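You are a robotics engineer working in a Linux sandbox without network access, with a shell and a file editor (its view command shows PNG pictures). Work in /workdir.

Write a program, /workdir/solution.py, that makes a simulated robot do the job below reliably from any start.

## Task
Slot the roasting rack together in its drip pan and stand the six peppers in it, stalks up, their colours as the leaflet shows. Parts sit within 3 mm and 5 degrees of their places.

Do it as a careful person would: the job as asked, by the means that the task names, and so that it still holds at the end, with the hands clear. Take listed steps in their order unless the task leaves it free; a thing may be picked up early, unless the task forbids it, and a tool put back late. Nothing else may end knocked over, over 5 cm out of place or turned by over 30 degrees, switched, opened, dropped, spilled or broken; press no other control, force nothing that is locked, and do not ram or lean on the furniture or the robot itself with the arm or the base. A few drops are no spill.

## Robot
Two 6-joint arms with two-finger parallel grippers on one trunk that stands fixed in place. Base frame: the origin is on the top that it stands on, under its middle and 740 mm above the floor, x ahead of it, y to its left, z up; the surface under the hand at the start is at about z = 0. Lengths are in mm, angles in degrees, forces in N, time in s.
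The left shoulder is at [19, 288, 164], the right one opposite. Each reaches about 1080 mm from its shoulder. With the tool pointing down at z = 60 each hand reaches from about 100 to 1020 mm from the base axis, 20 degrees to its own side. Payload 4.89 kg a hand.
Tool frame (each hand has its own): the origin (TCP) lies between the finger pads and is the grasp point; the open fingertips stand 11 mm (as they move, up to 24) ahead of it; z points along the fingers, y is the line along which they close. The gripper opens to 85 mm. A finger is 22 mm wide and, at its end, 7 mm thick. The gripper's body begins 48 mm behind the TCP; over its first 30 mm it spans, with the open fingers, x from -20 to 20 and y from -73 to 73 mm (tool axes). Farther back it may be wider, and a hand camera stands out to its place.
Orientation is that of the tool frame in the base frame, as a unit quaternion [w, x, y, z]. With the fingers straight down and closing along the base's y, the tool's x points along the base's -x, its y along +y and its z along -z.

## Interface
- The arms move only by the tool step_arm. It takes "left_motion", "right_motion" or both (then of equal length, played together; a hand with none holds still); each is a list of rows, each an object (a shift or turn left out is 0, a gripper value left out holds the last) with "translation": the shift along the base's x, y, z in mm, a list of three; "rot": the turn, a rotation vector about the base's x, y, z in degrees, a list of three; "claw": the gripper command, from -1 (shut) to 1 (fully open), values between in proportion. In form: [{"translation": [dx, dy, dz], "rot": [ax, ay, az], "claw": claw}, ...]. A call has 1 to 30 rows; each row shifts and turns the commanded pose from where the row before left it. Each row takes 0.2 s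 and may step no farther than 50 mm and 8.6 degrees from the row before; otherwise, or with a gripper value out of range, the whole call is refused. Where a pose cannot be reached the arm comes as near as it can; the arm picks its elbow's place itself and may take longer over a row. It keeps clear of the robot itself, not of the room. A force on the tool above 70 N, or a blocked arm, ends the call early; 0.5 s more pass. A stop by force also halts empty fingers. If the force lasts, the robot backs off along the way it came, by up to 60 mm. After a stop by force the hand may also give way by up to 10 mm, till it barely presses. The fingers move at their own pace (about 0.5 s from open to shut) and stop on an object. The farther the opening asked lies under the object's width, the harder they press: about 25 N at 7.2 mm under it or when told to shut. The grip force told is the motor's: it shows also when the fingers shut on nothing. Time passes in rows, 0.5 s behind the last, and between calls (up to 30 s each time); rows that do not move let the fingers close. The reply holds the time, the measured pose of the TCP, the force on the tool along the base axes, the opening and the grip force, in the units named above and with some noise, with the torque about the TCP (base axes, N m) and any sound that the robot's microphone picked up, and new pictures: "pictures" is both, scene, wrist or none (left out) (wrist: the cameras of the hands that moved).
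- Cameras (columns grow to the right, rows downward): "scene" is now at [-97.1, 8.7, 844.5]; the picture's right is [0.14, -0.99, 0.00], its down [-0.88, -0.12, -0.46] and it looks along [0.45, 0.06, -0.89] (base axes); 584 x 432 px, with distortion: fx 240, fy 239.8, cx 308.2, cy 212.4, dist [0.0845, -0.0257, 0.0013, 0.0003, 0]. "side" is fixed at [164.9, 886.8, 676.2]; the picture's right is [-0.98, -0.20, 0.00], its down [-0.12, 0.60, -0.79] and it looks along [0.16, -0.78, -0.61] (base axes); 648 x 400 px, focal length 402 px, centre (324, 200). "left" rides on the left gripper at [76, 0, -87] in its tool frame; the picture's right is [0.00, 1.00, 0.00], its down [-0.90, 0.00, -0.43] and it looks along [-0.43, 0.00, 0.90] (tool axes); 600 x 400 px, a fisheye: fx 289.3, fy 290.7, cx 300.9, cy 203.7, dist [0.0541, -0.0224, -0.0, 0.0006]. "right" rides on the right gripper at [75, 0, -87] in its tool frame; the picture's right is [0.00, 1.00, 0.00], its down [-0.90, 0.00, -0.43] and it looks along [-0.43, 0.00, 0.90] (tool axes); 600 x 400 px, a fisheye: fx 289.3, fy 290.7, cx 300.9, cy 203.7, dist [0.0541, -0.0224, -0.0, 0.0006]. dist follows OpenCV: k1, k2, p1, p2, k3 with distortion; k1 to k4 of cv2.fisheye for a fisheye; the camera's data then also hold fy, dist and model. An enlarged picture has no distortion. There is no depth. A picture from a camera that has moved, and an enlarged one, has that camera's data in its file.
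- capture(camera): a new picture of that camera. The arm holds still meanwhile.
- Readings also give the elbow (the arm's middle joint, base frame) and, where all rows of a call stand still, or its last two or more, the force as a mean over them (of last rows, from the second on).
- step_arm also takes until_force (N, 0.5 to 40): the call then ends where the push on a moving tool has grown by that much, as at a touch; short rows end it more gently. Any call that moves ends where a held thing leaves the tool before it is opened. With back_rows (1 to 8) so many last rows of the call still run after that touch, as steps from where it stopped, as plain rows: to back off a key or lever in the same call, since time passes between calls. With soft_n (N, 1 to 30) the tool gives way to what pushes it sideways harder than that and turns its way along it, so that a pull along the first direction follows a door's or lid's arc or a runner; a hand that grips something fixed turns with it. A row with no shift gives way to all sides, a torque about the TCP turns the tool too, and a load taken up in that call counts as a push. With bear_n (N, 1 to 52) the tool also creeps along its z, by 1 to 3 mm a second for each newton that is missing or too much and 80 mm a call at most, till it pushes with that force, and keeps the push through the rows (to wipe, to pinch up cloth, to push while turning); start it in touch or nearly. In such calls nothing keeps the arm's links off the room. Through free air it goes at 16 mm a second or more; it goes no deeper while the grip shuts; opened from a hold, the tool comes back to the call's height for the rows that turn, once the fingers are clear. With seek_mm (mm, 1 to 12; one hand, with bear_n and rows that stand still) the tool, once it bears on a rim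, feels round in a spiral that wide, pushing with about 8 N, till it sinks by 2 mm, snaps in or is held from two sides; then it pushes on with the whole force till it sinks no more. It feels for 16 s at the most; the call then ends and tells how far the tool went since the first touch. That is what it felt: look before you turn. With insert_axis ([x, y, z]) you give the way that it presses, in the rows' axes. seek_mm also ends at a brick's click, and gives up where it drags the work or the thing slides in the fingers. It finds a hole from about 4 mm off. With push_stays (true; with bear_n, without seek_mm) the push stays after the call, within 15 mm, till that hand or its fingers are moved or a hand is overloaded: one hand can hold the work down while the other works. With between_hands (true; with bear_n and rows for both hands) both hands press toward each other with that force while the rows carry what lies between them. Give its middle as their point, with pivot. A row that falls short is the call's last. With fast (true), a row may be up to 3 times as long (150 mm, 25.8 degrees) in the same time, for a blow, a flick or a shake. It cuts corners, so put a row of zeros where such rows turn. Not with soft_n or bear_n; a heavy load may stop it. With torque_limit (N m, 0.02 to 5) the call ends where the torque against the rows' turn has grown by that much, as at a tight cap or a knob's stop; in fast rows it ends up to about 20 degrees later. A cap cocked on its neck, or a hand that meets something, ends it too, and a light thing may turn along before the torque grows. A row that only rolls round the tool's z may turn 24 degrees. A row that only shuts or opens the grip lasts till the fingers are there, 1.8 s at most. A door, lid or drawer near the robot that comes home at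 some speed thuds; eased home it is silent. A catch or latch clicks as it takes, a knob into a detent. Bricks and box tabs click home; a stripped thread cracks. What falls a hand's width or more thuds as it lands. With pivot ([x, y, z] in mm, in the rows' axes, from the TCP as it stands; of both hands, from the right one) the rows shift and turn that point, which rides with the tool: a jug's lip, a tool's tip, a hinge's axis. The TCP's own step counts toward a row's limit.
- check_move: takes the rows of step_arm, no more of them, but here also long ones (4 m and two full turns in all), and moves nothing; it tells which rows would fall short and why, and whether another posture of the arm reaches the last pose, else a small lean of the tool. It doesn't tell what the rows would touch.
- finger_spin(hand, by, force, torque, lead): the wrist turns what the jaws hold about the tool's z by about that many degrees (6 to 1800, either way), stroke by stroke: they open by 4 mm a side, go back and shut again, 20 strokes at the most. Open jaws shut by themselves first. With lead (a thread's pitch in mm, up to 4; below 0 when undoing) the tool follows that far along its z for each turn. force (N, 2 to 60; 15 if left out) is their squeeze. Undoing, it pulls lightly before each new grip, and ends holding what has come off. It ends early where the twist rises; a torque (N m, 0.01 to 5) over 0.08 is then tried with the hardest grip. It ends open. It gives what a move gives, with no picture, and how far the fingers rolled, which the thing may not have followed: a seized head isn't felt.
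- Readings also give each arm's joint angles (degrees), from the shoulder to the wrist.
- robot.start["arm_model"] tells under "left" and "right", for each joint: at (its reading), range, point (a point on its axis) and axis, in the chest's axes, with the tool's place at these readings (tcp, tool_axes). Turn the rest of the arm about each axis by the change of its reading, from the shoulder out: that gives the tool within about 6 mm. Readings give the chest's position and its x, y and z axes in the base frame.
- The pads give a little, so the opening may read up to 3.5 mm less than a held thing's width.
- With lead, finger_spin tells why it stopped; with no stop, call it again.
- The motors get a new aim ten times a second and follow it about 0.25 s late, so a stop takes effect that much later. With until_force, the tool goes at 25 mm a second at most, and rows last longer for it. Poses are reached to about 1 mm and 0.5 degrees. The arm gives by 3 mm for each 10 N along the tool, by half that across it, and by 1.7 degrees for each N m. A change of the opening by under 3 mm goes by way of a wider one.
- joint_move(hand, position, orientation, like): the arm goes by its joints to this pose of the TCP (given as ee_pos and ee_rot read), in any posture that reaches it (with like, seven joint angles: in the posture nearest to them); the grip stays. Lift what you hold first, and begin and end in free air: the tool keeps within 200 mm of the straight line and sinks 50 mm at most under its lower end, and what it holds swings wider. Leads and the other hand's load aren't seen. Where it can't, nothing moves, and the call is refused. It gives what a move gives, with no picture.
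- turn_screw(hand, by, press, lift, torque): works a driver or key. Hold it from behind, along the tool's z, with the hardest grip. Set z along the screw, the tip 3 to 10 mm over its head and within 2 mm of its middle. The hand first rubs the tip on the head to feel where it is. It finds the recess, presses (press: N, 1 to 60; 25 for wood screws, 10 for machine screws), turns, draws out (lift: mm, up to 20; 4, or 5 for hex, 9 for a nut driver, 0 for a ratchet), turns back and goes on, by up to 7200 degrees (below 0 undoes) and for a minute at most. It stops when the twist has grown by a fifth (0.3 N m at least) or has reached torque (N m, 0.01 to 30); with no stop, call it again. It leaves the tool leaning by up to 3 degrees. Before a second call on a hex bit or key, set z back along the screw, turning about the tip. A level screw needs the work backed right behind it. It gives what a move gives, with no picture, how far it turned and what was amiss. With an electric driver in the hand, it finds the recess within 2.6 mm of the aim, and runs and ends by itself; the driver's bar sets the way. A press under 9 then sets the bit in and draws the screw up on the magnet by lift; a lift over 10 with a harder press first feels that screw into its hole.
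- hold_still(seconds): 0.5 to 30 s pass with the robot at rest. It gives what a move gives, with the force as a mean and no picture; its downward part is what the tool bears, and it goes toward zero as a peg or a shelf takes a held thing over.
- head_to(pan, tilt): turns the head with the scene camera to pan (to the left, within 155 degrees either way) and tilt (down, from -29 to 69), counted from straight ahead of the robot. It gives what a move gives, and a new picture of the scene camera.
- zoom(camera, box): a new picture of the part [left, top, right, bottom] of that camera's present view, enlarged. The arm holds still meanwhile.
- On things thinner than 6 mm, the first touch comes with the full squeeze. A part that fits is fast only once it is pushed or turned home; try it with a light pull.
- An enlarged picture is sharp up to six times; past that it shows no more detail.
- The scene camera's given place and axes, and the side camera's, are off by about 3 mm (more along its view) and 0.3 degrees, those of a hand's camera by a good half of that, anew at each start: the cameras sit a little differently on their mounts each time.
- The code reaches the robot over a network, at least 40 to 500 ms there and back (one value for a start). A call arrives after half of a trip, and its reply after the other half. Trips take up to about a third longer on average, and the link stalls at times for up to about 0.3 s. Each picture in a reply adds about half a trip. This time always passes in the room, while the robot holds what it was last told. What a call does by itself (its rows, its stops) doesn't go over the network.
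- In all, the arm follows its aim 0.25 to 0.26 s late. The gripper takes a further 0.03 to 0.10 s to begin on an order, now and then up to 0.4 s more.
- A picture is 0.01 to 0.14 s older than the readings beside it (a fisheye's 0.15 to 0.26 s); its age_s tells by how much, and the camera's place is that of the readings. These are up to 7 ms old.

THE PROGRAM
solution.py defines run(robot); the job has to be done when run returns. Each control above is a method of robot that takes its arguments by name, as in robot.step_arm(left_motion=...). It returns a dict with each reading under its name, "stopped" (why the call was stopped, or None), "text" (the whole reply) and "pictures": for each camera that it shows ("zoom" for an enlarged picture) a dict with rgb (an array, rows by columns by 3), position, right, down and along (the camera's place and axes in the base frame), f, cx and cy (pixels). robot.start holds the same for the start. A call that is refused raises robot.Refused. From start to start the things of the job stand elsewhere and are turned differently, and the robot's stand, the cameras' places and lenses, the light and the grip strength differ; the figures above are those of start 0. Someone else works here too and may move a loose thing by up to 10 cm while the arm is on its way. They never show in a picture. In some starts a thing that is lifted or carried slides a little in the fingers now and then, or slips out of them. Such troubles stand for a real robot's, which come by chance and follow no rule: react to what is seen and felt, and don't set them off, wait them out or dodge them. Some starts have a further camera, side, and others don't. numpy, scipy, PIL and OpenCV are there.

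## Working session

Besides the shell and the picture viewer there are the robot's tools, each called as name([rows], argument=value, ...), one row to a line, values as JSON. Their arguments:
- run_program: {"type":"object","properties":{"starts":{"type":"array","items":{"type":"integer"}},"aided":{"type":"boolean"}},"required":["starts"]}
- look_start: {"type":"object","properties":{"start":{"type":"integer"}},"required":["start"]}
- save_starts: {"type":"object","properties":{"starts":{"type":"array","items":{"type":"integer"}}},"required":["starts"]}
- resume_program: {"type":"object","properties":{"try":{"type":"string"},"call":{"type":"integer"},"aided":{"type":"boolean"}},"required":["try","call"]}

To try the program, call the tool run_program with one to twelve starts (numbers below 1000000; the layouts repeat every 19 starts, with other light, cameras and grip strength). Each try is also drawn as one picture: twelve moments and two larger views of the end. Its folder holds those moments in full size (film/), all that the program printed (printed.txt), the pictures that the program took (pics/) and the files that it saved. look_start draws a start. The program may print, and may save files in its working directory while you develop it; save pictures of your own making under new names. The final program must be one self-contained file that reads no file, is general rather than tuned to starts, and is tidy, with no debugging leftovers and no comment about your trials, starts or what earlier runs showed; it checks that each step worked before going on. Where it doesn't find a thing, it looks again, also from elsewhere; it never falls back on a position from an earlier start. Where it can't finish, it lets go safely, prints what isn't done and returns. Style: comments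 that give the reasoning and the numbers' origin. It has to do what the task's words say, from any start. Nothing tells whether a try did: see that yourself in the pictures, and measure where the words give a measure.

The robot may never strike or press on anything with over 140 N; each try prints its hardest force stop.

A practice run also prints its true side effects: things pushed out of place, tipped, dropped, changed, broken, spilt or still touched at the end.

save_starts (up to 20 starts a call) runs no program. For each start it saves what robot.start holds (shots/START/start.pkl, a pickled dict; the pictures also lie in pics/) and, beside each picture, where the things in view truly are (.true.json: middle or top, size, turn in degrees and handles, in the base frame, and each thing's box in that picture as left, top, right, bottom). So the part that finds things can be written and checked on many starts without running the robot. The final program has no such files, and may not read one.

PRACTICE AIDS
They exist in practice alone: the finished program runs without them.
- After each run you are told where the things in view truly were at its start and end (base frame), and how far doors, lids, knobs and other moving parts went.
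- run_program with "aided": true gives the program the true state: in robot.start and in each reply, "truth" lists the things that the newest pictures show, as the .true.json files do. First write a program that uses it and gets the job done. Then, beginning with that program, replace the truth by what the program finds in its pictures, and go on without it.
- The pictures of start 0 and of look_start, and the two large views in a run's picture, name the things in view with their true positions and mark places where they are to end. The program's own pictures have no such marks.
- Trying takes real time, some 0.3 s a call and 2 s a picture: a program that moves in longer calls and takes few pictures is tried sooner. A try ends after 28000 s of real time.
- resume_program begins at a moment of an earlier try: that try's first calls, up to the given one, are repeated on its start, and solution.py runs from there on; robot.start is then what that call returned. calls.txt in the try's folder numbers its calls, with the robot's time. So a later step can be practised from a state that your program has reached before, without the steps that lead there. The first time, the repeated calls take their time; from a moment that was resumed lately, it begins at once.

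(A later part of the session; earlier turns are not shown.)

```bash
cd /workdir && cat src/50_vision.py src/55_search.py
```

```text
# --------------------------------------------------------------------------------------------
# Seeing: a thing's pose is found by laying the edges of its shape on the edges in pictures.
# --------------------------------------------------------------------------------------------

GAMMA = 1.5  # from pixel values to light; with it, bright and dark things measure their true size
# The share of a contour that lies on edges: chance gives up to 0.4, a clear view 0.6 and more.
UNLIKELY, LIKELY, SURE = 0.3, 0.45, 0.55


def sample(image, places):
    """The image's values between its pixels; the places may have any leading shape."""
    flat = places.reshape(-1, 2).astype(np.float32)
    padded = np.pad(flat, ((0, -len(flat) % 512), (0, 0))).reshape(-1, 512, 2)
    values = cv2.remap(image, padded, None, cv2.INTER_LINEAR, borderMode=cv2.BORDER_REPLICATE)
    return values.reshape(-1, image.shape[2])[:len(flat)].reshape(*places.shape[:-1], -1)


class Picture:
    def __init__(self, data, robot_balls, mount):
        """robot_balls: the robot as it then stood; mount: the correction of the camera's pose."""
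        # A lens blurs light, not pixel values: edges are found in light, or dark things look small.
        self.light = cv2.GaussianBlur((data["rgb"].astype(np.float32) / 255) ** GAMMA, (0, 0), 0.6)
        self.rgb = 255 * self.light ** (1 / GAMMA)
        self.stated = frame(data["position"], data["along"], data["right"])
        self.correct(mount)
        self.focal = np.array([data["f"], data.get("fy", data["f"])])
        self.centre = np.array([data["cx"], data["cy"]]) - 0.5
        # The lens, as a table from a ray's angle off the axis to its distance from the centre.
        self.angles = np.radians(np.arange(0, 72, 0.25))
        if data.get("model") == "fisheye":
            ideal, terms = self.angles, data["dist"]
            self.centre -= 0.2
        else:
            ideal, terms = np.tan(self.angles), data.get("dist", [0, 0])[:2]
        self.radii = ideal * (1 + sum(k * ideal ** (2 * n + 2) for n, k in enumerate(terms)))
        last = self.radii.argmax() + 1
        self.angles, self.radii = self.angles[:last], self.radii[:last]
        # The ball that stands for the camera itself hides nothing.
        apart_from_eye = np.linalg.norm(robot_balls[:, :3] - self.eye, axis=1) > robot_balls[:, 3] + 3
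        self.robot_balls = robot_balls[apart_from_eye]

    def correct(self, mount):
        """slack is the spread of the pose: as stated for the cameras, or a fifth once measured."""
        self.pose = self.stated if mount is None else self.stated @ mount
        self.slack = np.repeat([2.0, 0.3] if mount is None else [0.4, 0.07], 3)

    @property
    def eye(self):
        return self.pose[:3, 3]

    def project(self, points):
        local = (points - self.eye) @ self.pose[:3, :3]
        off_axis = np.hypot(local[..., 0], local[..., 1]) + 1e-9
        radius = np.interp(np.arctan2(off_axis, local[..., 2]), self.angles, self.radii, right=9.0)
        return self.centre + local[..., :2] * (radius / off_axis)[..., None] * self.focal

    def rays(self, pixels):
        flat = (pixels - self.centre) / self.focal
        angle = np.interp(np.linalg.norm(flat, axis=-1), self.radii, self.angles)[..., None]
        return np.concatenate([unit(flat) * np.sin(angle), np.cos(angle)], -1) @ self.pose[:3, :3].T

    def on_plane(self, pixels, height):
        """Where the rays through the pixels meet a level plane."""
        rays = self.rays(pixels)
        return self.eye + rays * ((height - self.eye[2]) / np.minimum(rays[..., 2], -1e-3))[..., None]

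    def shows(self, points, boxes):
        """Which points lie in the picture, hidden neither by the robot nor by the boxes."""
        pixels = self.project(points)
        size = np.array(self.rgb.shape[1::-1])
        seen = np.all((pixels > 4) & (pixels < size - 5), 1)
        seen &= unit(points - self.eye) @ self.pose[:3, 2] > np.cos(np.radians(56))
        seen[seen] = ~behind_balls(self.eye, points[seen], self.robot_balls)
        seen[seen] = ~hidden(self.eye, points[seen], [(pose, half - 0.5) for pose, half in boxes])
        return seen


def behind_balls(eye, points, balls):
    centres, reach = balls[:, :3] - eye, np.linalg.norm(points - eye, axis=1)[:, None]
    along = unit(points - eye) @ centres.T
    nearest = np.clip(along, 0, reach)
    return ((centres ** 2).sum(1) - 2 * nearest * along + nearest ** 2 < (balls[:, 3] + 0.5) ** 2).any(1)


def visible_contour(picture, part, pose, boxes):
    """The contour of a thing and of what sits in it, as far as the picture shows it."""
    members, pieces = [(part, pose)] + [(rider, pose @ rider.seat) for rider in part.riders], []
    for member, at in members:
        points, direction, out, tinted = contour(member.kind, at, picture.eye)
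        others = [solid for other, there in members if other is not member for solid in other.boxes(there)]
        seen = picture.shows(points, boxes + others)
        seen &= np.linalg.norm(np.cross(unit(points - picture.eye), direction), axis=1) > 0.3
        if member.colour:  # a pepper hides none of its outline, but that is lost against dark fingers
            seen &= ~behind_balls(picture.eye, points + 25 * unit(points - picture.eye), picture.robot_balls)
        for own in member.boxes(at) * (not member.colour):  # these hide only what does not lie on them
            seen[seen] = ~hidden(picture.eye, points[seen], [own]) | (box_distance(points[seen], [own]) < 2.5)
        pieces.append((points[seen], direction[seen], out[seen], tinted[seen], np.tile(member.tint, (seen.sum(), 1))))
    return map(np.concatenate, zip(*pieces))


def find_edges(picture, part, pose, boxes, reach):
    """Looks for edges across the thing's contour, up to reach mm to either side.

    For each contour point: how far a small motion of the thing (a shift and a turn about its
    middle, along the base's axes) takes it across its edge, the distances to the six best edges
    there, and how well each of them fits (0 to 1). Distances are in mm at the point."""
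    points, direction, out, tinted, tints = visible_contour(picture, part, pose, boxes)
    if not len(points):
        return np.zeros((0, 6)), np.zeros((0, 6)), np.zeros((0, 6)), np.zeros(0), tinted
    across = unit(np.cross(points - picture.eye, direction))
    across *= np.where((across * out).sum(1) < 0, -1, 1)[:, None]
    pixels = picture.project(points)
    tangent = picture.project(points + direction) - pixels
    normal = unit(tangent) @ [[0, 1], [-1, 0]]
    scale = ((picture.project(points + across) - pixels) * normal).sum(1)  # pixels for 1 mm
    normal, scale = normal * np.sign(scale)[:, None], np.abs(scale)
    steps = np.arange(-int(reach * np.median(scale)) - 5, int(reach * np.median(scale)) + 6)
    places = (pixels[:, None, None] + steps[:, None, None] * normal[:, None, None]
              + np.array([-1.2, 0.0, 1.2])[:, None] * tangent[:, None, None])
    light = sample(picture.light, places).mean(2)
    level = (ndimage.maximum_filter1d(light, 9, 1) + ndimage.minimum_filter1d(light, 9, 1)) / 2 + 0.003
    slope = np.gradient(light, axis=1) * 255 / GAMMA * level ** (1 / GAMMA - 1)  # in pixel values
    strength = np.linalg.norm(slope, axis=2)
    fall = np.maximum(-(slope * tints[:, None]).sum(2), 0.0)
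    strength = np.where(tinted[:, None], 0.3 * strength + fall, strength)
    low, middle, high = strength[:, :-2], strength[:, 1:-1], strength[:, 2:]
    # Grain and shading change by up to some 4 levels a pixel; an edge also stands out from them.
    sharp = np.maximum(middle - ndimage.uniform_filter1d(ndimage.minimum_filter1d(middle, 7), 3), 0)
    weight = sharp ** 2 / (sharp ** 2 + 4.0 ** 2) * (middle >= low) * (middle > high)
    weight *= np.where(tinted[:, None], 0.35 + 0.65 * fall[:, 1:-1] / (fall[:, 1:-1] + 2.0), 0.7)
    place = steps[1:-1] + 0.5 * (high - low) / np.maximum(2 * middle - low - high, 1e-3)
    best = np.argsort(-weight, 1)[:, :6]
    lever = np.radians(np.cross(points - part.middle(pose), across))
    return (np.hstack([across, lever]), np.take_along_axis(place, best, 1) / scale[:, None],
            np.take_along_axis(weight, best, 1), 1 / scale, tinted)


def nudged(part, pose, motion):
    """The pose after a shift and a turn about the thing's middle."""
    return shift(*motion[:3]) @ about(part.middle(pose), turn(*motion[3:])) @ pose


def freedom(axes, shifts, turns, lever=(0.0, 0.0, 0.0)):
    """Columns of motions that a thing may have made: one spread along or about each of the axes.

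    lever leads from the point that it turns about to its middle."""
    columns = np.kron(np.eye(2), axes[:3, :3]) * np.concatenate([shifts, turns])
    columns[:3] += np.radians(np.cross(columns[3:].T, lever)).T
    return columns[:, np.abs(columns).sum(0) > 0]


def best_match(levers, places, weights, width, random):
    """The motion, in spreads, that lays most contour points on edges: a search that narrows."""
    cell = width / 2
    grid = np.arange(-np.abs(places[weights > 0]).max(initial=1) - 4 * width, 0, cell)
    grid = np.arange(-len(grid), len(grid) + 1) * cell
    stiffness = levers.T @ levers / len(levers)
    size, rows = levers.shape[1], np.arange(len(levers)) * len(grid)
    crowd = random.normal(size=(2000, size)) * random.uniform(0, 1, (2000, 1)) ** 0.5
    for blur in width * np.array([2.5, 1.8, 1.3, 1.0, 1.0]):
        table = (weights[..., None] * np.exp(-0.5 * ((grid - places[..., None]) / blur) ** 2)).max(1)
        # Where edges lie thick, meeting one says little.
        table -= ndimage.uniform_filter1d(table, 2 * int(5 * blur / cell) + 1)
        cells = np.clip((crowd @ levers.T - grid[0]) / cell + 0.5, 0, len(grid) - 1).astype(int)
        score = table.ravel()[cells + rows].sum(1) - 0.5 * (crowd ** 2).sum(1)
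        elite = crowd[np.argsort(-score)[:60]]
        spread = np.linalg.cholesky(np.linalg.inv(stiffness / blur ** 2 + 4 * np.eye(size)))
        steps = random.normal(size=(900, size)) * random.uniform(0.1, 1, (900, 1)) @ spread.T
        crowd = np.vstack([elite, np.repeat(elite, 15, 0) + steps])
    return elite[0]


def camera_effect(picture, middle):
    """How a thing seems to move when the camera shifts along and turns about its own axes."""
    axes = picture.pose[:3, :3]
    swing = np.radians(np.cross(axes.T, middle - picture.eye)).T
    return -np.block([[axes, swing], [0 * axes, axes]])


class Fit:
    """A thing's pose as it fits the pictures best, starting from a guess.

    seen: how many points of its contour are in view; support: the share that lies on edges."""

    def __init__(self, part, guess, free, pictures, boxes):
        random = np.random.default_rng(0)
        self.pose, self.support, self.seen, self.errors = guess, 0.0, 0, np.zeros((len(pictures), 6))
        if not pictures:
            return
        radius = max(np.linalg.norm(half) for _, half in part.boxes(guess))
        reach = min(2.5 * (np.abs(free[:3]).max() + np.radians(np.abs(free[3:]).max()) * radius / 2), 35)
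        # The unknowns, in spreads: the thing's motions, then each picture's own error.
        own = free.shape[1]
        total = np.zeros(own + 6 * len(pictures))
        for stage in range(4):
            found = [find_edges(p, part, self.pose, boxes, reach if stage < 2 else 2.5) for p in pictures]
            levers, places, weights, pixel, tinted = map(np.concatenate, zip(*found))
            if len(levers) < 12:
                return
            width = np.hypot(0.35, 0.6 * pixel)  # the shapes are good to about a third of a mm
            moves = np.hstack([levers @ free, linalg.block_diag(*[
                edges[0] @ camera_effect(p, part.middle(self.pose)) * p.slack
                for p, edges in zip(pictures, found)])])
            places = places + (moves[:, :own] @ total[:own])[:, None]  # counted from the guess
            before = total[:own].copy()
            if stage < 2:
                pick = slice(None, None, 1 + len(levers) // 400)
                total[:own] = best_match(moves[pick, :own], places[pick], weights[pick],
                                         max(np.median(width), reach / 30), random)
                total[own:] = 0.0
            for widen in (2.0, 1.5, 1.0, 1.0, 1.0):
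                match = weights * np.exp(-0.5 * ((places - (moves @ total)[:, None]) / (widen * width[:, None])) ** 2)
                place, match = places[np.arange(len(places)), match.argmax(1)], match.max(1)
                trust = match / width ** 2 / 4  # neighbours share their errors: four count as one
                normal = moves.T * trust @ moves + np.eye(len(total))
                total = np.linalg.solve(normal, moves.T @ (trust * place))
            self.pose = nudged(part, self.pose, free @ (total[:own] - before))
        self.seen = len(match)
        # Edges without a tint to go by weigh 0.7 at best, and are met by chance more often.
        self.support = np.average(match / np.where(tinted, 1.0, 0.7), weights=np.where(tinted, 1.0, 0.4))
        self.errors = total[own:].reshape(-1, 6)
        self.information = levers.T * trust @ levers
        self.pull = levers.T @ (trust * (place - moves[:, :own] @ total[:own]))

    @property
    def good(self):
        return self.support > LIKELY and self.seen > 30

    def align(self, pictures):
        """Takes the errors that the fit found out of its pictures, for measuring against the thing."""
        for picture, error in zip(pictures, self.errors * [p.slack for p in pictures]):
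            picture.pose = picture.pose @ shift(*error[:3]) @ turn(*error[3:])
            picture.slack = picture.slack / 2


def calibrate(pan, views, boxes):
    """Corrects the hand cameras' poses, and the pan's, so that all views of the pan agree.

    views: each camera's pictures. Returns the corrections and the fewest views that any rests on."""
    # The pan may lie anywhere on the table; a hand camera sits off by some 2 mm and 0.2 degrees.
    spreads = np.array([30.0, 30.0, 10.0] + [2.0, 2.0, 2.0, 0.2, 0.2, 0.2] * len(views))
    total, mounts = np.zeros(len(spreads)), [np.eye(4) for _ in views]
    for slack in (4.0, 1.5, 1.0):
        normal, pull, used = np.diag(spreads ** -2), -total / spreads ** 2, [0] * len(views)
        for k, pictures in enumerate(views):
            for picture in pictures:
                picture.correct(mounts[k])
                fit = Fit(pan, pan.pose, freedom(pan.pose, [slack] * 3, [0.4, 0.4, slack / 3]), [picture], boxes)
                if fit.support < 0.5:
                    continue
                seen = np.concatenate([pan.middle(fit.pose) - pan.middle(), difference(pan.pose, fit.pose)[1]])
                effect = np.zeros((6, len(spreads)))
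                effect[[0, 1, 5], [0, 1, 2]] = 1
                effect[:, 3 + 6 * k:9 + 6 * k] = camera_effect(picture, pan.middle())
                normal += effect.T @ fit.information @ effect
                pull += effect.T @ (fit.information @ seen + fit.pull)
                used[k] += 1
        step = np.linalg.solve(normal, pull)
        total += step
        pan.move_to(moved(pan.pose, [step[0], step[1], 0.0], step[2] * UP))
        mounts = [shift(*error[:3]) @ turn(*error[3:]) for error in total[3:].reshape(-1, 6)]
    return mounts, min(used)


def tint_map(picture, tint, height, boxes):
    """The picture in one tint, with NaN wherever the level plane at this height is hidden."""
    size = picture.rgb.shape[1::-1]
    coarse = np.stack(np.meshgrid(*(np.arange(2, n, 4) for n in size)), -1)
    open_view = picture.shows(picture.on_plane(coarse.reshape(-1, 2), height), boxes)
    mask = cv2.resize(open_view.reshape(coarse.shape[:2]).astype(np.uint8), size, interpolation=cv2.INTER_NEAREST)
    return np.where(mask, picture.rgb @ np.float32(tint), np.float32(np.nan))


def search(part, rest, pictures, boxes, area, count):
    """Rough poses in which the thing, lying as in rest, would explain edges in the pictures.

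    Each trial lays one point of its outline on one edge pixel, which fixes place and heading;
    the rest of the outline then votes. area is a box that the thing's middle has to be in."""
    random = np.random.default_rng(0)
    points, _, out, tinted = contour(part.kind, rest, part.middle(rest) + 3000 * UP)
    points = points - part.middle(rest) * [1, 1, 0]
    choice = random.permutation(np.flatnonzero(tinted & (np.abs(out[:, 2]) < 0.9)))[:72]
    # Places in the plane are complex numbers here, so that a turn is a product.
    outline, heights = points[choice, :2] @ [1, 1j], points[choice, 2]
    out = unit(out[choice, :2]) @ [1, 1j]
    maps = [tint_map(picture, part.tint, heights.min(), boxes) for picture in pictures]

    def votes(places, turns, some):
        total = np.zeros(len(places))
        for picture, image in zip(pictures, maps):
            sides = places[:, None, None] + turns[:, None, None] * (outline[some] + out[some] * [[-2.0], [3.5]])
            sides = np.stack([sides.real, sides.imag, np.broadcast_to(heights[some], sides.shape)], -1)
            values = sample(image[..., None], np.clip(picture.project(sides), 0, 2000))[..., 0]
            contrast = np.nan_to_num(values[:, 0] - values[:, 1])
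            total += (contrast / np.hypot(contrast, 15.0)).mean(1)
        return total * (box_distance(np.stack([places.real, places.imag, 0 * total], 1), [area]) <= 0)

    places, turns = [], []
    for picture, image in zip(pictures, maps):
        slope = np.stack(np.gradient(ndimage.gaussian_filter(image, 1.2))[::-1], -1)
        steep = np.nan_to_num(np.linalg.norm(slope, axis=2))
        rows, columns = np.nonzero((steep > 2.5) & (steep > 0.8 * ndimage.maximum_filter(steep, 3)))
        pixels = np.stack([columns, rows], 1)
        pixels = pixels[box_distance(picture.on_plane(pixels, heights.mean()) * [1, 1, 0], [area]) < np.abs(outline).max()]
        if not len(pixels):
            continue
        pixels = pixels[random.integers(len(pixels), size=24000 // len(pictures))]
        which = random.integers(len(outline), size=len(pixels))
        along = unit(slope[pixels[:, 1], pixels[:, 0]]) @ [[0, 1], [-1, 0]]
        here, there = (picture.on_plane(p, heights[which])[:, :2] @ [1, 1j] for p in (pixels, pixels + along))
        turns.append(np.exp(1j * np.angle(-1j * (there - here) / out[which])))
        places.append(here - turns[-1] * outline[which])
    if not places:
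        return []
    places, turns = np.concatenate(places), np.concatenate(turns)
    best = np.argsort(-votes(places, turns, slice(18)))[:500]
    places, turns = places[best], turns[best]
    score = votes(places, turns, slice(None))
    # The better ones climb: small random steps are kept where they win votes.
    for step in np.geomspace(6.0, 1.2, 14):
        best = np.argsort(-score)[:max(120, len(score) * 2 // 3)]
        places, turns, score = places[best], turns[best], score[best]
        noise = random.normal(size=(3, len(best))) * step * (random.uniform(size=(3, len(best))) < 0.5)
        new = places + turns * (noise[0] + 1j * noise[1]), turns * np.exp(1j * noise[2] / np.abs(outline).max())
        gain = np.maximum(votes(*new, slice(None)) - score, 0)
        places, turns, score = np.where(gain, new[0], places), np.where(gain, new[1], turns), score + gain
    found = []
    while len(found) < count and score.max() > 0.15:
        k = score.argmax()
        found.append(shift(places[k].real, places[k].imag) @ turn(z=np.angle(turns[k], deg=True))
                     @ shift(*-part.middle(rest)[:2]) @ rest)
        same_way = np.abs(np.angle((turns / turns[k]) ** (1 if part.colour else 2))) < 0.8
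        score[(np.abs(places - places[k]) < 25) & same_way] = 0
    return found


def colour_of(rgb):
    """The name of a pepper's colour, by hue; wood lies between red and yellow."""
    hue, saturation, _ = cv2.cvtColor(np.float32(rgb).reshape(1, 1, 3), cv2.COLOR_RGB2HSV).ravel()
    if saturation < 0.3:
        return None
    if hue < 17 or hue > 335:
        return "red"
    if 36 < hue < 62 and saturation > 0.6:
        return "yellow"
    return "green" if 68 < hue < 170 else None


def has_its_colour(part, pose, pictures, boxes):
    points = apply(pose, [(0, 0, z) for z in range(30, 70, 5)]) + 8 * UP
    if lean(pose) < 45:  # of a standing pepper only the shoulders show
        points = apply(pose, [(13 * np.cos(a), 13 * np.sin(a), 73) for a in RING[::6]])
    names = [colour_of(rgb) for picture in pictures
             for rgb in sample(picture.rgb, picture.project(points))[picture.shows(points, boxes)]]
    return names.count(part.colour) > 0.4 * len(names)


def read_colours(picture, leaflet):
    """The colours in the leaflet's view from above, in the order of HOLES, or None.

    That view fills the sheet's lower right corner, at 0.56 of the true size. A pepper shows there
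    as a ring of its colour round the calyx; the six rings are laid where they are most vivid."""
    def printed(x, y):
        points = apply(leaflet.pose @ SHEET_OF_LEAFLET, np.stack([x, y, 0 * x], -1))
        return sample(picture.rgb, picture.project(points))

    paper = np.percentile(printed(*np.mgrid[55.0:205:2, 5.0:115:2]).reshape(-1, 3), 92, axis=0)
    rings = 0.56 * (np.array(HOLES) @ [1, 1j])[:, None] + 7.0 * np.exp(1j * RING[::3])
    rings = (np.mgrid[110:139, 50:79].T.reshape(-1, 2) @ [1, 1j])[:, None, None] + rings
    tones = printed(rings.real, rings.imag) * 200 / paper
    best = np.sqrt(np.ptp(tones, axis=3)).sum((1, 2)).argmax()
    colours = [colour_of(np.median(ring, 0)) for ring in tones[best]]
    return colours if all(colours.count(name) == 2 for name in COLOURS) else None
```

```bash
cd /workdir && cat src/60_plan.py
```

```text
# --------------------------------------------------------------------------------------------
# Planning: which hand takes a part where, and how it gets to its seat
# --------------------------------------------------------------------------------------------

LIFT = 55.0  # takes a part out of its holder, or a pepper's tip out of its hole
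HALF_FINGER = 11.0


class Grasp(NamedTuple):
    cost: float
    pose: np.ndarray  # of the tool, in the part's frame
    width: float  # of the part between the pads
    opening: float  # on the way in
    by_touch: bool = False  # whether the fingertips have to go right down to what it lies on


def tipped(tilt, width):
    """From the fingertips' foremost corner to the tool, leaning in the plane of the pads."""
    return (shift(z=-HALF_FINGER * abs(np.sin(np.radians(tilt)))) @ turn(y=tilt)
            @ shift(z=-fingertip(width)))


@functools.cache
def standard_grasps(kind):
    """The ways to hold a part that do not depend on how it lies, the best first.

    Steel is pinched by its faces: best deep, square and near the middle, where its weight has no
    lever. A pepper is taken at its widest, from the stalk's side, with the pads 7 mm past its axis."""
    if kind == "pepper":
        return [Grasp(abs(slant - 45) / 3 + flip / 40,
                      shift(z=64) @ turn(y=slant) @ DOWN @ turn(z=flip) @ shift(z=-16), 31.5, 39.0)
                for slant in (45, 60, 75, 83) for flip in (0, 180)]
    offsets, tips, tilts = {
        "end": ((0, 17, 34, 52), (36.0,), (0, 20, 40)),
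        "rail": ((0, 15, 30, 45, 60, 75, 88, 98), (5.0, 15.5), (0, 15, 30, 40, 50, 60)),
        "plate": ((0,), (PLATE_THICKNESS + 2,), (0, 15, 30))}[kind]
    sides = [np.eye(4)] + [shift(z=SOLIDS[kind][0][2][1]) @ turn(y=180)] * (kind != "plate")
    own, grasps = Part(kind).boxes(np.eye(4)), []
    for x, tip, tilt, flip, side in itertools.product(
            {sign * x for x in offsets for sign in (1, -1)}, tips,
            {sign * tilt for tilt in tilts for sign in (1, -1)}, (0, 180), sides):
        pose = side @ shift(x, 0, tip) @ DOWN @ turn(z=flip) @ tipped(tilt, SHEET)
        lever = abs(apply(pose, [0, 0, 14])[0])
        balls = carried(pose, gripper_balls(24))
        if lever < 103 and (box_distance(balls[:, :3], own) - balls[:, 3]).min() > 1:
            grasps.append(Grasp(0.6 * lever + 0.4 * abs(tilt) + 0.8 * (tip - tips[0]), pose, 5.0, 24.0))
    return sorted(grasps, key=lambda grasp: grasp.cost)


def clamps(part, boxes):
    """The ways to take a sheet that lies flat or leans low: across its width, from above."""
    if part.kind not in ("end", "rail") or abs(part.pose[2, 1]) < 0.6:
        return
    along = part.pose[:3, 0]
    across = unit(np.cross(UP, along))
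    offsets = (33,) if part.kind == "end" else (0, 20, 40, 55, 68, 78, 98)
    for x in {sign * x for x in offsets for sign in (1, -1)}:
        corners = apply(part.pose, [(x, y, z) for y in (-2, 2) for z in SOLIDS[part.kind][0][2]])
        width, centre, lowest = np.ptp(corners @ across), corners.mean(0), corners[corners[:, 2].argmin()]
        low_boxes = [(pose, half) for pose, half in boxes if pose[2, 3] < lowest[2] + 3]
        support = ground(corners.mean(0, keepdims=True) * 0.1 + lowest * 0.9, low_boxes)[0]
        edge = support if lowest[2] < support + 3 else lowest[2]
        opening = min(width + 14, FULL_OPENING)
        fingers = centre + np.outer([-1, 1, -1, 1], across) * np.repeat([width, opening + 14], 2)[:, None] / 2
        centre[2] = max(ground(fingers, low_boxes).max() + 1.5, edge - 6)
        if centre[2] > edge + 2.5:  # the pads would pass over its edge
            continue
        for tilt, flip in itertools.product((0, 15, -15, 30, -30, 45, -45), (0, 180)):
            tool = frame(centre, np.cross(across, along), along) @ turn(z=flip) @ tipped(tilt, width)
            yield Grasp(20 + 0.4 * abs(x) + abs(tilt), inverse(part.pose) @ tool, width, opening,
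                        centre[2] > edge - 5)


def side_by_side(first, second):
    """Whether two hands can hold a sheet like this, and either can come and go."""
    pairs = (first, second), (backed(first, APPROACH), second), (first, backed(second, APPROACH))
    fingers = [apply(pose, [(0, 0, -20), (0, 0, 16)]) for pose in (first, second)]  # middle lines
    return (first[:3, 2] @ second[:3, 2] > -0.6 and segment_distance(*fingers) > 3 * HALF_FINGER
            and all(hands_clearance(*pair) > 4 for pair in pairs))


# Where a sheet may be handed over, with z pointing up between the two hands; the squarest first.
MEETINGS = np.array([
    shift(*point) @ turn(z=z + 90) @ turn(x, y)
    for point in itertools.product((220, 300, 380), range(-200, 401, 100), (140, 200))
    for x, y, z in sorted(itertools.product((0, 25, -25), (0, 25, -25), range(-90, 91, 30)), key=np.linalg.norm)])


class Pick(NamedTuple):
    cost: float
    hand: Hand
    pose: np.ndarray  # of the part, as one of its look-alikes
    grasp: Grasp


class Planner:
    """Plans for one part and one seat, with the other things where they now are."""

    def __init__(self, hands, part, seat, boxes, homes):
        self.hands, self.part, self.seat, self.boxes, self.homes = hands, part, seat, boxes, homes
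        self.hover = ENTRY[part.kind] + HOVER
        self.known = {}

    def placing(self, hand, grip, opening):
        """The seat's look-alike that suits this grip best, after its cost; or None."""
        key = hand.side, grip.tobytes()
            options = []
            for seat in self.part.alike(self.seat):
                place = seat @ grip
                room = hand.reaches([place, raised(place, self.hover)], self.boxes, opening)
                if room > 0:
                    room = min(room, hand.reaches([place, backed(place, APPROACH)], self.boxes, opening))
                if room > 0:
                    joints = solve_all(hand.side, [place])[0]
                    near_limit = np.maximum(12 - np.minimum(joints - JOINT_LOW, JOINT_HIGH - joints), 0).sum()
                    options.append((3 * max(7 - room, 0) + near_limit + np.abs(joints - hand.joints).sum() / 40, seat))
            self.known[key] = min(options, key=lambda option: option[0], default=None)

    def picks(self, pose):
        """The ways to pick the part up from this pose, roughly the best first."""
        part, options = self.part, []
        for same in part.alike(pose) if part.colour else [pose]:
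            for grasp in standard_grasps(part.kind) + list(clamps(part, self.boxes)):
                tool = same @ grasp.pose
                if tool[2, 2] < -0.3:
                    options.append((grasp.cost + 40 * abs(tool[2, 1]), same, grasp, tool))
        for cost, same, grasp, tool in sorted(options, key=lambda option: option[0]):
            for hand in self.hands:
                room = hand.reaches([tool], self.boxes, grasp.width)
                if room > 0:
                    way = [backed(tool, APPROACH), tool, raised(tool, LIFT)]
                    room = min(room, hand.reaches(way, self.boxes, grasp.opening))
                if room > 0:
                    yield Pick(cost + 3 * max(2.5 - room, 0), hand, same, grasp)

    def direct(self, pose):
        """The best pick after which the same hand can seat the part, or None."""
        best = None
        for pick in self.picks(pose):
            if best and pick.cost > best.cost - 8:
                break
            placing = self.placing(pick.hand, pick.grasp.pose, pick.grasp.opening)
            if placing and (not best or pick.cost + placing[0] < best.cost):
                best = pick._replace(cost=pick.cost + placing[0])
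        return best

    def indirect(self, pose):
        """The best pick after which the part can be handed over or laid down better, or None."""
        picks = list(itertools.islice(self.picks(pose), 40))
        ways = [lambda pick: self.hand_over(pick.hand, pick.grasp.pose, False),
                lambda pick: self.hand_over(pick.hand, pick.grasp.pose, True),
                lambda pick: self.better_place(pick.hand, pick.grasp.pose, pick.grasp.opening)]
        return next((pick for way in ways for pick in picks if way(pick) is not None), None)

    def free_places(self, hand, grip, opening):
        """The poses in which the hand can lay the part where such a part lay before, nearest first."""
        part = self.part
        for home in sorted(self.homes, key=lambda home: np.linalg.norm(part.middle(home) - part.middle())):
            for yaw in (0, 180, 30, 150, -30, -150, 90, -90) if part.colour else (0,):
                pose = about(part.middle(home), turn(z=yaw)) @ home
                balls = carried(raised(pose, 4.0 if part.colour else 16.0), part.balls)
                if (box_distance(balls[:, :3], self.boxes) - balls[:, 3]).min() < 1:
                    continue
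                for same in sorted(part.alike(pose), key=lambda same: (same @ grip)[2, 2])[:2]:
                    tool = same @ grip
                    if hand.reaches([raised(tool, LIFT), tool, backed(tool, APPROACH)], self.boxes, opening) > 0:
                        yield same
                        break

    def better_place(self, hand, grip, opening):
        """A free place from which the part can go straight to its seat, or None."""
        return next((pose for pose in self.free_places(hand, grip, opening) if self.direct(pose)), None)

    def takeovers(self, giver, grip, and_back):
        """The grasps that leave room for the giver's and lead to the seat; if need be, by way of
        handing the part back."""
        for grasp in standard_grasps(self.part.kind):
            if not side_by_side(grip, grasp.pose):
                continue
            if self.placing(giver.other, grasp.pose, grasp.opening):
                yield grasp
            elif and_back and grasp.cost > 25 and next(self.takeovers(giver.other, grasp.pose, False), None):
                yield grasp

    def can_meet(self, giver, grip, grasp, pose, margin):
        give, take = pose @ grip, pose @ grasp.pose
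        joints = solve_all(giver.side, [give]), solve_all(giver.other.side, [take])
        return (np.isfinite(joints).all()
                and giver.other.reaches([take, backed(take, APPROACH)], self.boxes, 40, other=joints[0]) > margin
                and giver.reaches([give, backed(give, APPROACH)], self.boxes, 45, other=joints[1]) > margin
                and giver.reaches([give], self.boxes, 45, carried(inverse(grip), self.part.balls)) > margin)

    def hand_over(self, giver, grip, and_back):
        """A pose of a sheet at which the other hand can take it, and that hand's grasp; or None.

        The hands meet low and near to where the part is, each coming down from its own side."""
        if self.part.kind not in ("end", "rail"):
            return None
        away = np.linalg.norm(MEETINGS[:, :3, 3] - self.part.middle() * [1, 1, 0], axis=1)
        meetings = MEETINGS[np.argsort(away, kind="stable")]
        for grasp in itertools.islice(self.takeovers(giver, grip, and_back), 0, 16, 2):
            wrists = backed(grip, 150)[:3, 3], backed(grasp.pose, 150)[:3, 3]
            poses = meetings @ inverse(frame(self.part.middle(np.eye(4)), -grip[:3, 2] - grasp.pose[:3, 2],
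                                             (wrists[1] - wrists[0]) * MIRROR[giver.side][1]))
            poses = poses[((poses @ grip)[:, 2, 2] < 0.1) & ((poses @ grasp.pose)[:, 2, 2] < 0.1)]
            give, take = solve_all(giver.side, poses @ grip), solve_all(giver.other.side, poses @ grasp.pose)
            fine = np.flatnonzero(np.isfinite(give + take).all(1))
            arms = skeleton(giver.side, give[fine])[1], skeleton(giver.other.side, take[fine])[1]
            for pose in poses[fine[np.minimum(body_clearance(*arms), body_clearance(*arms[::-1])) > 3]][:150]:
                balls = carried(pose, self.part.balls)[:, :3]
                if (min(box_distance(balls, self.boxes).min(), balls[:, 2].min()) > 40
                        and self.can_meet(giver, grip, grasp, pose, 3.0)):
                    return pose, grasp
        return None
```

```bash
cd /workdir && cat src/70_shop.py
```

```text
# --------------------------------------------------------------------------------------------
# The workshop: what is known of where things are, and the looking that keeps it true
# --------------------------------------------------------------------------------------------

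TABLE = box(np.eye(4), (-50, 650), (-550, 800), (-10, 10))
LOOKOUTS = np.array([(300, 440, 0), (320, -150, 0), (280, 150, 0), (150, -350, 0), (450, 650, 0)], float)
# Views: the bearings from the thing to the camera that suit (or any), the elevation, the distance.
OVERVIEWS = [((), 88, 400), ((0,), 55, 330)]
CLOSE_VIEWS = [((), 85, 260), ((0, 180), 50, 260), ((90, 270), 50, 260)]
# From all round, near and far, so that a camera's shift can be told from its turn.
PAN_VIEWS = [((0,), 60, 250), ((120,), 60, 250), ((240,), 60, 250), ((), 85, 180), ((), 38, 330)]

# Spreads along and about a thing's own axes: at rest as it should lie, fallen, and in its seat.
RESTING = {"end": ((4, 3, 0.3), (1, 0.3, 2)), "rail": ((4, 3, 0.3), (1, 0.2, 2)),
           "plate": ((4, 4, 1.2), (1, 1, 2)), "pepper": ((1.5, 3, 4), (5, 2, 0))}
FLAT_ON_TABLE = (4, 4, 0), (0, 0, 2)
FALLEN = {"end": ((5, 5, 5), (15, 5, 5)), "rail": ((5, 5, 5), (20, 3, 3)),
          "plate": ((5, 5, 5), (6, 6, 4)), "pepper": ((5, 5, 5), (8, 8, 0))}
SEATED = {"end": ((1.5, 1.5, 3), (3, 2, 1)), "rail": ((1.5, 1.5, 3), (4, 2, 1)),
          "plate": ((1.5, 1.5, 3), (3, 2, 1)), "pepper": ((0.5, 0.5, 3), (4, 4, 0))}
# Along and about the tool's axes: between flat pads a sheet can only slide and pivot.
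PINCHED = (6, 0.25, 6), (0.3, 5, 0.3)
ROUND_IN_HAND = (6, 1, 6), (3, 6, 3)
# The sheets that stand in a board's holders, and how.
HOLDERS = {"rack board": ("rail", [shift(0, y, BOARD_TOP) for y in (-100, -52)]),
           "pepper board": ("end", [shift(x, 0, BOARD_TOP) @ turn(z=90) for x in (-115, -68)])}


def rests(part, level, fallen):
    """The ways in which a thing may lie on a level surface."""
    if part.kind == "pepper":  # its axis rises by 7 degrees to the stalk
        return [shift(z=level + 13) @ turn(y=83) @ shift(z=-MIDDLES["pepper"])]
    flat = [shift(z=level + 5) @ turn(x=90)] * (fallen and part.kind in ("end", "rail"))
    return [shift(z=level)] + flat


def fit_loosely(part, guess, pictures, boxes, spreads):
    guess = part.alike(guess)[0]
    return Fit(part, guess, freedom(guess, *spreads.get(part.kind, FLAT_ON_TABLE)), pictures, boxes)


def round_about(place, reach):
    return box(shift(*place[:2]), (-reach, reach), (-reach, reach), (-10, 10))


class Workshop:
    def __init__(self, robot):
        self.robot = robot
        self.hands = left, right = Hand(robot, "left"), Hand(robot, "right")
        left.other, right.other = right, left
        self.lenses = {camera: Picture(data, NO_LOAD, None) for camera, data in robot.start["pictures"].items()}
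        self.leaflet, self.pan = Part("leaflet"), Part("pan")
        self.boards = [Part(kind) for kind in HOLDERS]
        self.pieces = ([Part(kind) for kind in ("plate", "end", "end", "rail", "rail")]
                       + [Part("pepper", colour) for colour in COLOURS * 2])
        self.colours = None  # for the holes, as the leaflet shows them
        self.homes = []  # the kind and the first place of each piece

    def boxes(self, *but):
        return [solid for part in [self.leaflet, self.pan] + self.boards + self.pieces
                if part.pose is not None and part not in but for solid in part.boxes()]

    def obstacles(self, *but):
        """The boxes, and all the room that a thing might take up whose place is not known."""
        boxes = self.boxes(*but)
        if self.leaflet.pose is None:
            boxes.append(box(np.eye(4), (400, 900), (-600, 800), (0, 295)))
        if any(part.pose is None for part in [self.pan] + self.pieces):
            boxes.append(box(np.eye(4), (-50, 900), (-600, 800), (0, TALLEST - 15)))
        return boxes

    def lying(self):
        """The pieces that are known to be neither in a hand nor in the rack."""
        held = [hand.part for hand in self.hands]
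        return [part for part in self.pieces if part.pose is not None and part.seat is None and part not in held]

    # ---- Pictures

    def photograph(self, hand=None, target=None):
        """A picture by a hand's camera or else the head's; with a target, enlarged round that."""
        camera = hand.side if hand else "scene"
        if target is None:
            data = self.robot.capture(camera=camera)["pictures"][camera]
        else:
            lens, half = self.lenses[camera], 140 if hand else 50
            if hand:
                target = apply(lens.pose @ inverse(hand.pose @ CAMERA_IN_TOOL), target)
            u, v = np.clip(lens.project(target), half, np.array(lens.rgb.shape[1::-1]) - half).astype(int).tolist()
            data = self.robot.zoom(camera=camera, box=[u - half, v - half, u + half, v + half])["pictures"]["zoom"]
        arms = np.vstack([arm_balls(arm.side, arm.joints, arm.pose, arm.opening) for arm in self.hands])
        return Picture(data, arms, hand.mount if hand else None)

    @staticmethod
    def is_parked(hand):
        return np.abs(hand.joints - PARKED).max() < 3

    def park(self, hand):
        if not self.is_parked(hand):
            hand.travel(skeleton(hand.side, PARKED)[0][0], self.obstacles(hand.part), FULL_OPENING)

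    def take_view(self, hand, points, view, boxes, to_come=()):
        """Brings an empty hand's camera to where it sees the points; returns whether it could.

        boxes may hide them; to_come are poses that the other hand must still be able to take."""
        bearings, elevation, distance = view
        poses, costs = [], []
        for bearing, higher, farther, roll in itertools.product(
                range(0, 360, 20), (0, -12, 12, 24), (0, 70), (90, 270, 0, 180)):
            if elevation + higher <= 90:  # the target lies 12 degrees off the axis, away from the fingers
                poses.append(turn(z=bearing) @ turn(y=90 - elevation - higher) @ shift(z=distance + farther)
                             @ DOWN @ turn(z=roll) @ turn(x=-12))
                off = min((abs((bearing - wanted + 180) % 360 - 180) for wanted in bearings), default=0)
                costs.append(off + 1.5 * abs(higher) + farther / 4 + 15 * (roll % 180 == 0))
        cameras = shift(*points.mean(0)) @ np.array(poses)
        tools = cameras @ inverse(CAMERA_IN_TOOL)
        joints, obstacles, other = solve_all(hand.side, tools), self.obstacles(), hand.other
        costs = costs + np.abs(joints - hand.joints).sum(1) / 15
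        good = np.argsort(costs)[:np.isfinite(costs).sum()]
        for posture in [other.joints] + [solve_all(other.side, [pose]) for pose in to_come]:
            if len(good) and np.isfinite(posture).all():
                good = good[hand.clearance(joints[good], obstacles, 20.0, FULL_OPENING, other=posture) > 8]
        arm = arm_balls(other.side, other.joints, other.pose, other.opening)

        def cost(k):
            eye = cameras[k, :3, 3]
            return costs[k] + 100 * np.mean(behind_balls(eye, points, arm) | hidden(eye, points, boxes))

        for k in sorted(good[:80], key=cost)[:3]:
            with contextlib.suppress(NoWay):
                hand.travel(tools[k], obstacles, FULL_OPENING)
                hand.rest()
                return True
        return False

    def look_at(self, target, views, enlarged=False, hand=None):
        """Pictures of a place from these views, by the empty hand on its side unless one is named."""
        free = [hand] if hand else [hand for hand in self.hands[::1 if target[1] > 60 else -1] if not hand.part]
        for hand in free:
            if not hand.other.part:
                self.park(hand.other)
            pictures = [self.photograph(hand, target if enlarged else None)
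                        for view in views if self.take_view(hand, target[None], view, self.leaflet_boxes())]
            if pictures:
                return pictures
        return []

    def leaflet_boxes(self):
        return [] if self.leaflet.pose is None else self.leaflet.boxes()

    # ---- Finding things

    def is_possible(self, part, pose, pictures):
        """Whether a piece there would take up no other's room, and show its own colour."""
        if part not in self.pieces:
            return True
        balls = carried(pose, part.balls)[:, :3]
        taken = box_distance(balls, self.boxes(part, self.pan, *self.boards)) < 1.0
        return (taken.mean() < 0.25 and balls[:, 2].min() > -4
                and (not part.colour or has_its_colour(part, pose, pictures, self.boxes(part))))

    def candidates(self, part, pictures, area, level, fallen):
        """Fits of the thing at the places in the area where the pictures show something like it."""
        guesses = [guess for rest in rests(part, level, fallen)
                   for guess in search(part, rest, pictures, self.leaflet_boxes(), area, 4)]
        # A sheet on its side, or a half-built rack, differs but little from itself turned round.
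        guesses += [about(part.middle(guess), turn(z=180)) @ guess
                    for guess in guesses if part.riders or (lean(guess) > 45 and not part.colour)]
        return [fit_loosely(part, guess, pictures, self.boxes(part), FALLEN if fallen else RESTING)
                for guess in guesses]

    def find(self, parts, pictures, level):
        """Gives their places to those of the things that the pictures show lying as they should."""
        sorts = {part.name: part for part in parts}.values()
        fits = [(fit, sort.name) for sort in sorts for fit in self.candidates(sort, pictures, TABLE, level, False)]
        for fit, name in sorted(fits, key=lambda found: -found[0].support):
            part = next((part for part in parts if part.name == name and part.pose is None), None)
            if part and fit.good and self.is_possible(part, fit.pose, pictures):
                part.move_to(fit.pose)

    def find_boards(self, pictures):
        """A board is hard to tell from the table, so it is sought under the sheets that stand on it."""
        for board in self.boards:
            kind, holders = HOLDERS[board.kind]
            guesses = [same @ inverse(holder) for sheet in self.lying() if sheet.kind == kind and lean(sheet.pose) < 8
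                       for same in sheet.alike(sheet.pose) for holder in holders]
            guesses = [shift(*guess[:2, 3]) @ turn(z=heading(guess)) for guess in guesses]
            fits = [fit_loosely(board, guess, pictures, self.boxes(board), RESTING)
                    for guess in guesses + [board.pose] * (board.pose is not None)]
            best = max((fit for fit in fits if fit.seen > 80), key=lambda fit: fit.support, default=None)
            if best and (best.good or board.pose is None):
                board.pose = best.pose

    def review(self, pictures):
        """Follows the lying pieces that the pictures show, and gives up the places of those gone."""
        for part in self.lying():
            fit = fit_loosely(part, part.pose, pictures, self.boxes(part), RESTING)
            if fit.seen > 100 and fit.support > SURE and not part.within(fit.pose, 2.5, 2.5):
                part.pose = fit.pose
            elif fit.seen > 100 and fit.support < UNLIKELY:
                part.lose()

    def locate(self, part):
        """Seeks a thing round its last place, then all over the table; returns whether it is found."""
        stations = [(place, OVERVIEWS) for place in LOOKOUTS]
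        likely = [] if part.last_seen is None else [part.last_seen]
        if likely:
            stations.insert(0, (part.middle(part.last_seen) * [1, 1, 0], CLOSE_VIEWS))
        levels = [PAN_FLOOR] if part in self.pieces else [0.0]
        if part in self.pieces and self.pan.pose is not None:  # it may have fallen into or on to the rack
            likely += [self.pan.pose @ seat for seat in SEATS[part.kind] if not self.is_filled(seat)]
            levels += [RACK_TOP] * bool(self.pan.riders)
        for place, views in stations:
            pictures = self.look_at(place, views)
            if not pictures:
                continue
            self.review(pictures)
            fits = [fit_loosely(part, guess, pictures, self.boxes(part), FALLEN) for guess in likely]
            for level in levels:
                fits += self.candidates(part, pictures, round_about(place, 220), level, True)
            fits = [fit for fit in fits
                    if fit.support > UNLIKELY and fit.seen > 40 and self.is_possible(part, fit.pose, pictures)]
            for fit in sorted(fits, key=lambda fit: -fit.support)[:2]:
                close = self.look_at(part.middle(fit.pose), CLOSE_VIEWS, True) or pictures
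                fit = fit_loosely(part, fit.pose, close, self.boxes(part), FALLEN)
                if fit.good and self.is_possible(part, fit.pose, close):
                    part.move_to(fit.pose)
                    self.find_boards(pictures)
                    return True
        return False

    def find_missing(self):
        """Finds whatever is not known to be anywhere. The job goes on without a piece that is gone."""
        for thing in (self.leaflet, self.pan):
            if thing.pose is None and not self.locate(thing):
                raise Setback(f"the {thing.name} is nowhere to be seen")
        while part := next((part for part in self.pieces if part.pose is None), None):
            if not self.locate(part):
                print(f"One {part.name} is nowhere to be seen.")
                self.pieces.remove(part)

    def survey(self):
        """Finds everything, and on the way measures how the hand cameras sit on their mounts."""
        for hand in self.hands:
            self.park(hand)
        pictures = [self.photograph(hand) for hand in (None, *self.hands)]
        for thing in (self.leaflet, self.pan):
            self.find([thing], pictures, 0.0)
            if thing.pose is None and not self.locate(thing):
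                raise Setback(f"the {thing.name} is nowhere to be seen")
        self.colours = self.colours or self.read_leaflet()
        if not self.colours:
            raise Setback("the leaflet's colours cannot be made out")
        views = [self.look_at(self.pan.middle(), PAN_VIEWS, hand=hand) for hand in self.hands]
        mounts, fewest = calibrate(self.pan, views, self.leaflet_boxes())
        if fewest < 4:
            self.pan.lose()
            raise Setback("the views of the pan do not agree")
        for hand, mount in zip(self.hands, mounts):
            hand.mount = mount
        pictures = [picture for place in LOOKOUTS[1::-1] for picture in self.look_at(place, OVERVIEWS)]
        self.find(self.pieces, pictures, BOARD_TOP)
        self.find_boards(pictures)
        self.homes = [(part.kind, part.pose) for part in self.lying()]

    def read_leaflet(self):
        """The colours for the holes: through the head's camera, or else from nearer by."""
        panel = apply(self.leaflet.pose @ SHEET_OF_LEAFLET, [130, 60, 0])
        colours = read_colours(self.photograph(None, panel), self.leaflet)
        for view in (((180,), 55, 300), ((140, 220), 45, 250), ((180,), 70, 220)):
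            if not colours:
                pictures = self.look_at(panel, [view], True)
                colours = pictures and read_colours(pictures[0], self.leaflet)
        return colours

    # ---- Measuring

    def observe(self, hand, to_come=()):
        """Brings the other hand's camera to look at what this hand holds, square to its slipping."""
        part = hand.part
        bearing = heading((hand.pose if part.colour else part.pose) @ turn(z=90))
        points = carried(part.pose, part.balls)[::1 if part.colour else 3, :3]
        if not self.take_view(hand.other, points, ((bearing, bearing + 180), 42, 280), self.boxes(part), to_come):
            raise Setback(f"the {hand.other.side} hand finds no view of the {part.name}")

    def both_views(self, hand, target):
        hand.rest()
        return [self.photograph(hand), self.photograph(hand.other, target)]

    def measure(self, hand, pictures):
        """Finds out how the part now lies in the fingers."""
        part, fits = hand.part, []
        for slide, pivot in [(0, 0), *itertools.product((0, 20, -20), (14, -14, 28, -28)), (25, 0), (-25, 0)]:
            guess = hand.pose @ shift(x=slide) @ turn(y=pivot) @ inverse(hand.grip)
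            free = freedom(hand.pose, *(ROUND_IN_HAND if part.colour else PINCHED), part.middle(guess) - hand.pose[:3, 3])
            fits.append(Fit(part, guess, free, pictures, self.boxes(part)))
            if fits[-1].good and fits[-1].support > SURE:
                break
        # Of two fits that are about as good, the smaller slip is the likelier.
        best = max(fits, key=lambda fit: (fit.good, fit.support - apart(part.pose, fit.pose)[1] / 500))
        if not best.good:
            raise Setback(f"the pictures do not show how the {part.name} lies in the hand")
        part.pose, hand.grip = best.pose, inverse(best.pose) @ hand.pose

    def follow_pan(self, pictures):
        """Checks that the pan is where it was, follows it if nudged, and sets the pictures right by it."""
        pan, boxes = self.pan, self.boxes(self.pan, *self.pan.riders)
        fit = fit_loosely(pan, pan.pose, pictures, boxes, RESTING)
        # Dark and half hidden, it shows weakly; but chance would not keep it just where it was.
        if not (fit.good or fit.support > UNLIKELY and pan.within(fit.pose, 2.0, 1.0)):
            pan.lose()
            raise Setback("the pan is not where it was")
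        if not pan.within(fit.pose, 1.2, 0.6):  # less than that is the pictures' own error
            pan.move_to(fit.pose)
        Fit(pan, pan.pose, freedom(pan.pose, (0.1, 0.1, 0), (0, 0, 0.05)), pictures, boxes).align(pictures)
        return pictures

    def look_at_rack(self):
        return self.follow_pan(self.look_at(self.pan.middle() + 50 * UP, CLOSE_VIEWS, True))

    def is_filled(self, seat):
        return any(rider.seat is seat for rider in self.pan.riders)

    def sits(self, part, seat, pictures):
        """Whether the part is seen in its seat, with room for the error of measuring (about 1 mm)."""
        wanted = self.pan.pose @ seat
        fit = Fit(part, wanted, freedom(wanted, *SEATED[part.kind]), pictures, self.boxes(part))
        return fit.good and part.within(wanted, 2.3, 3.8, fit.pose)
```

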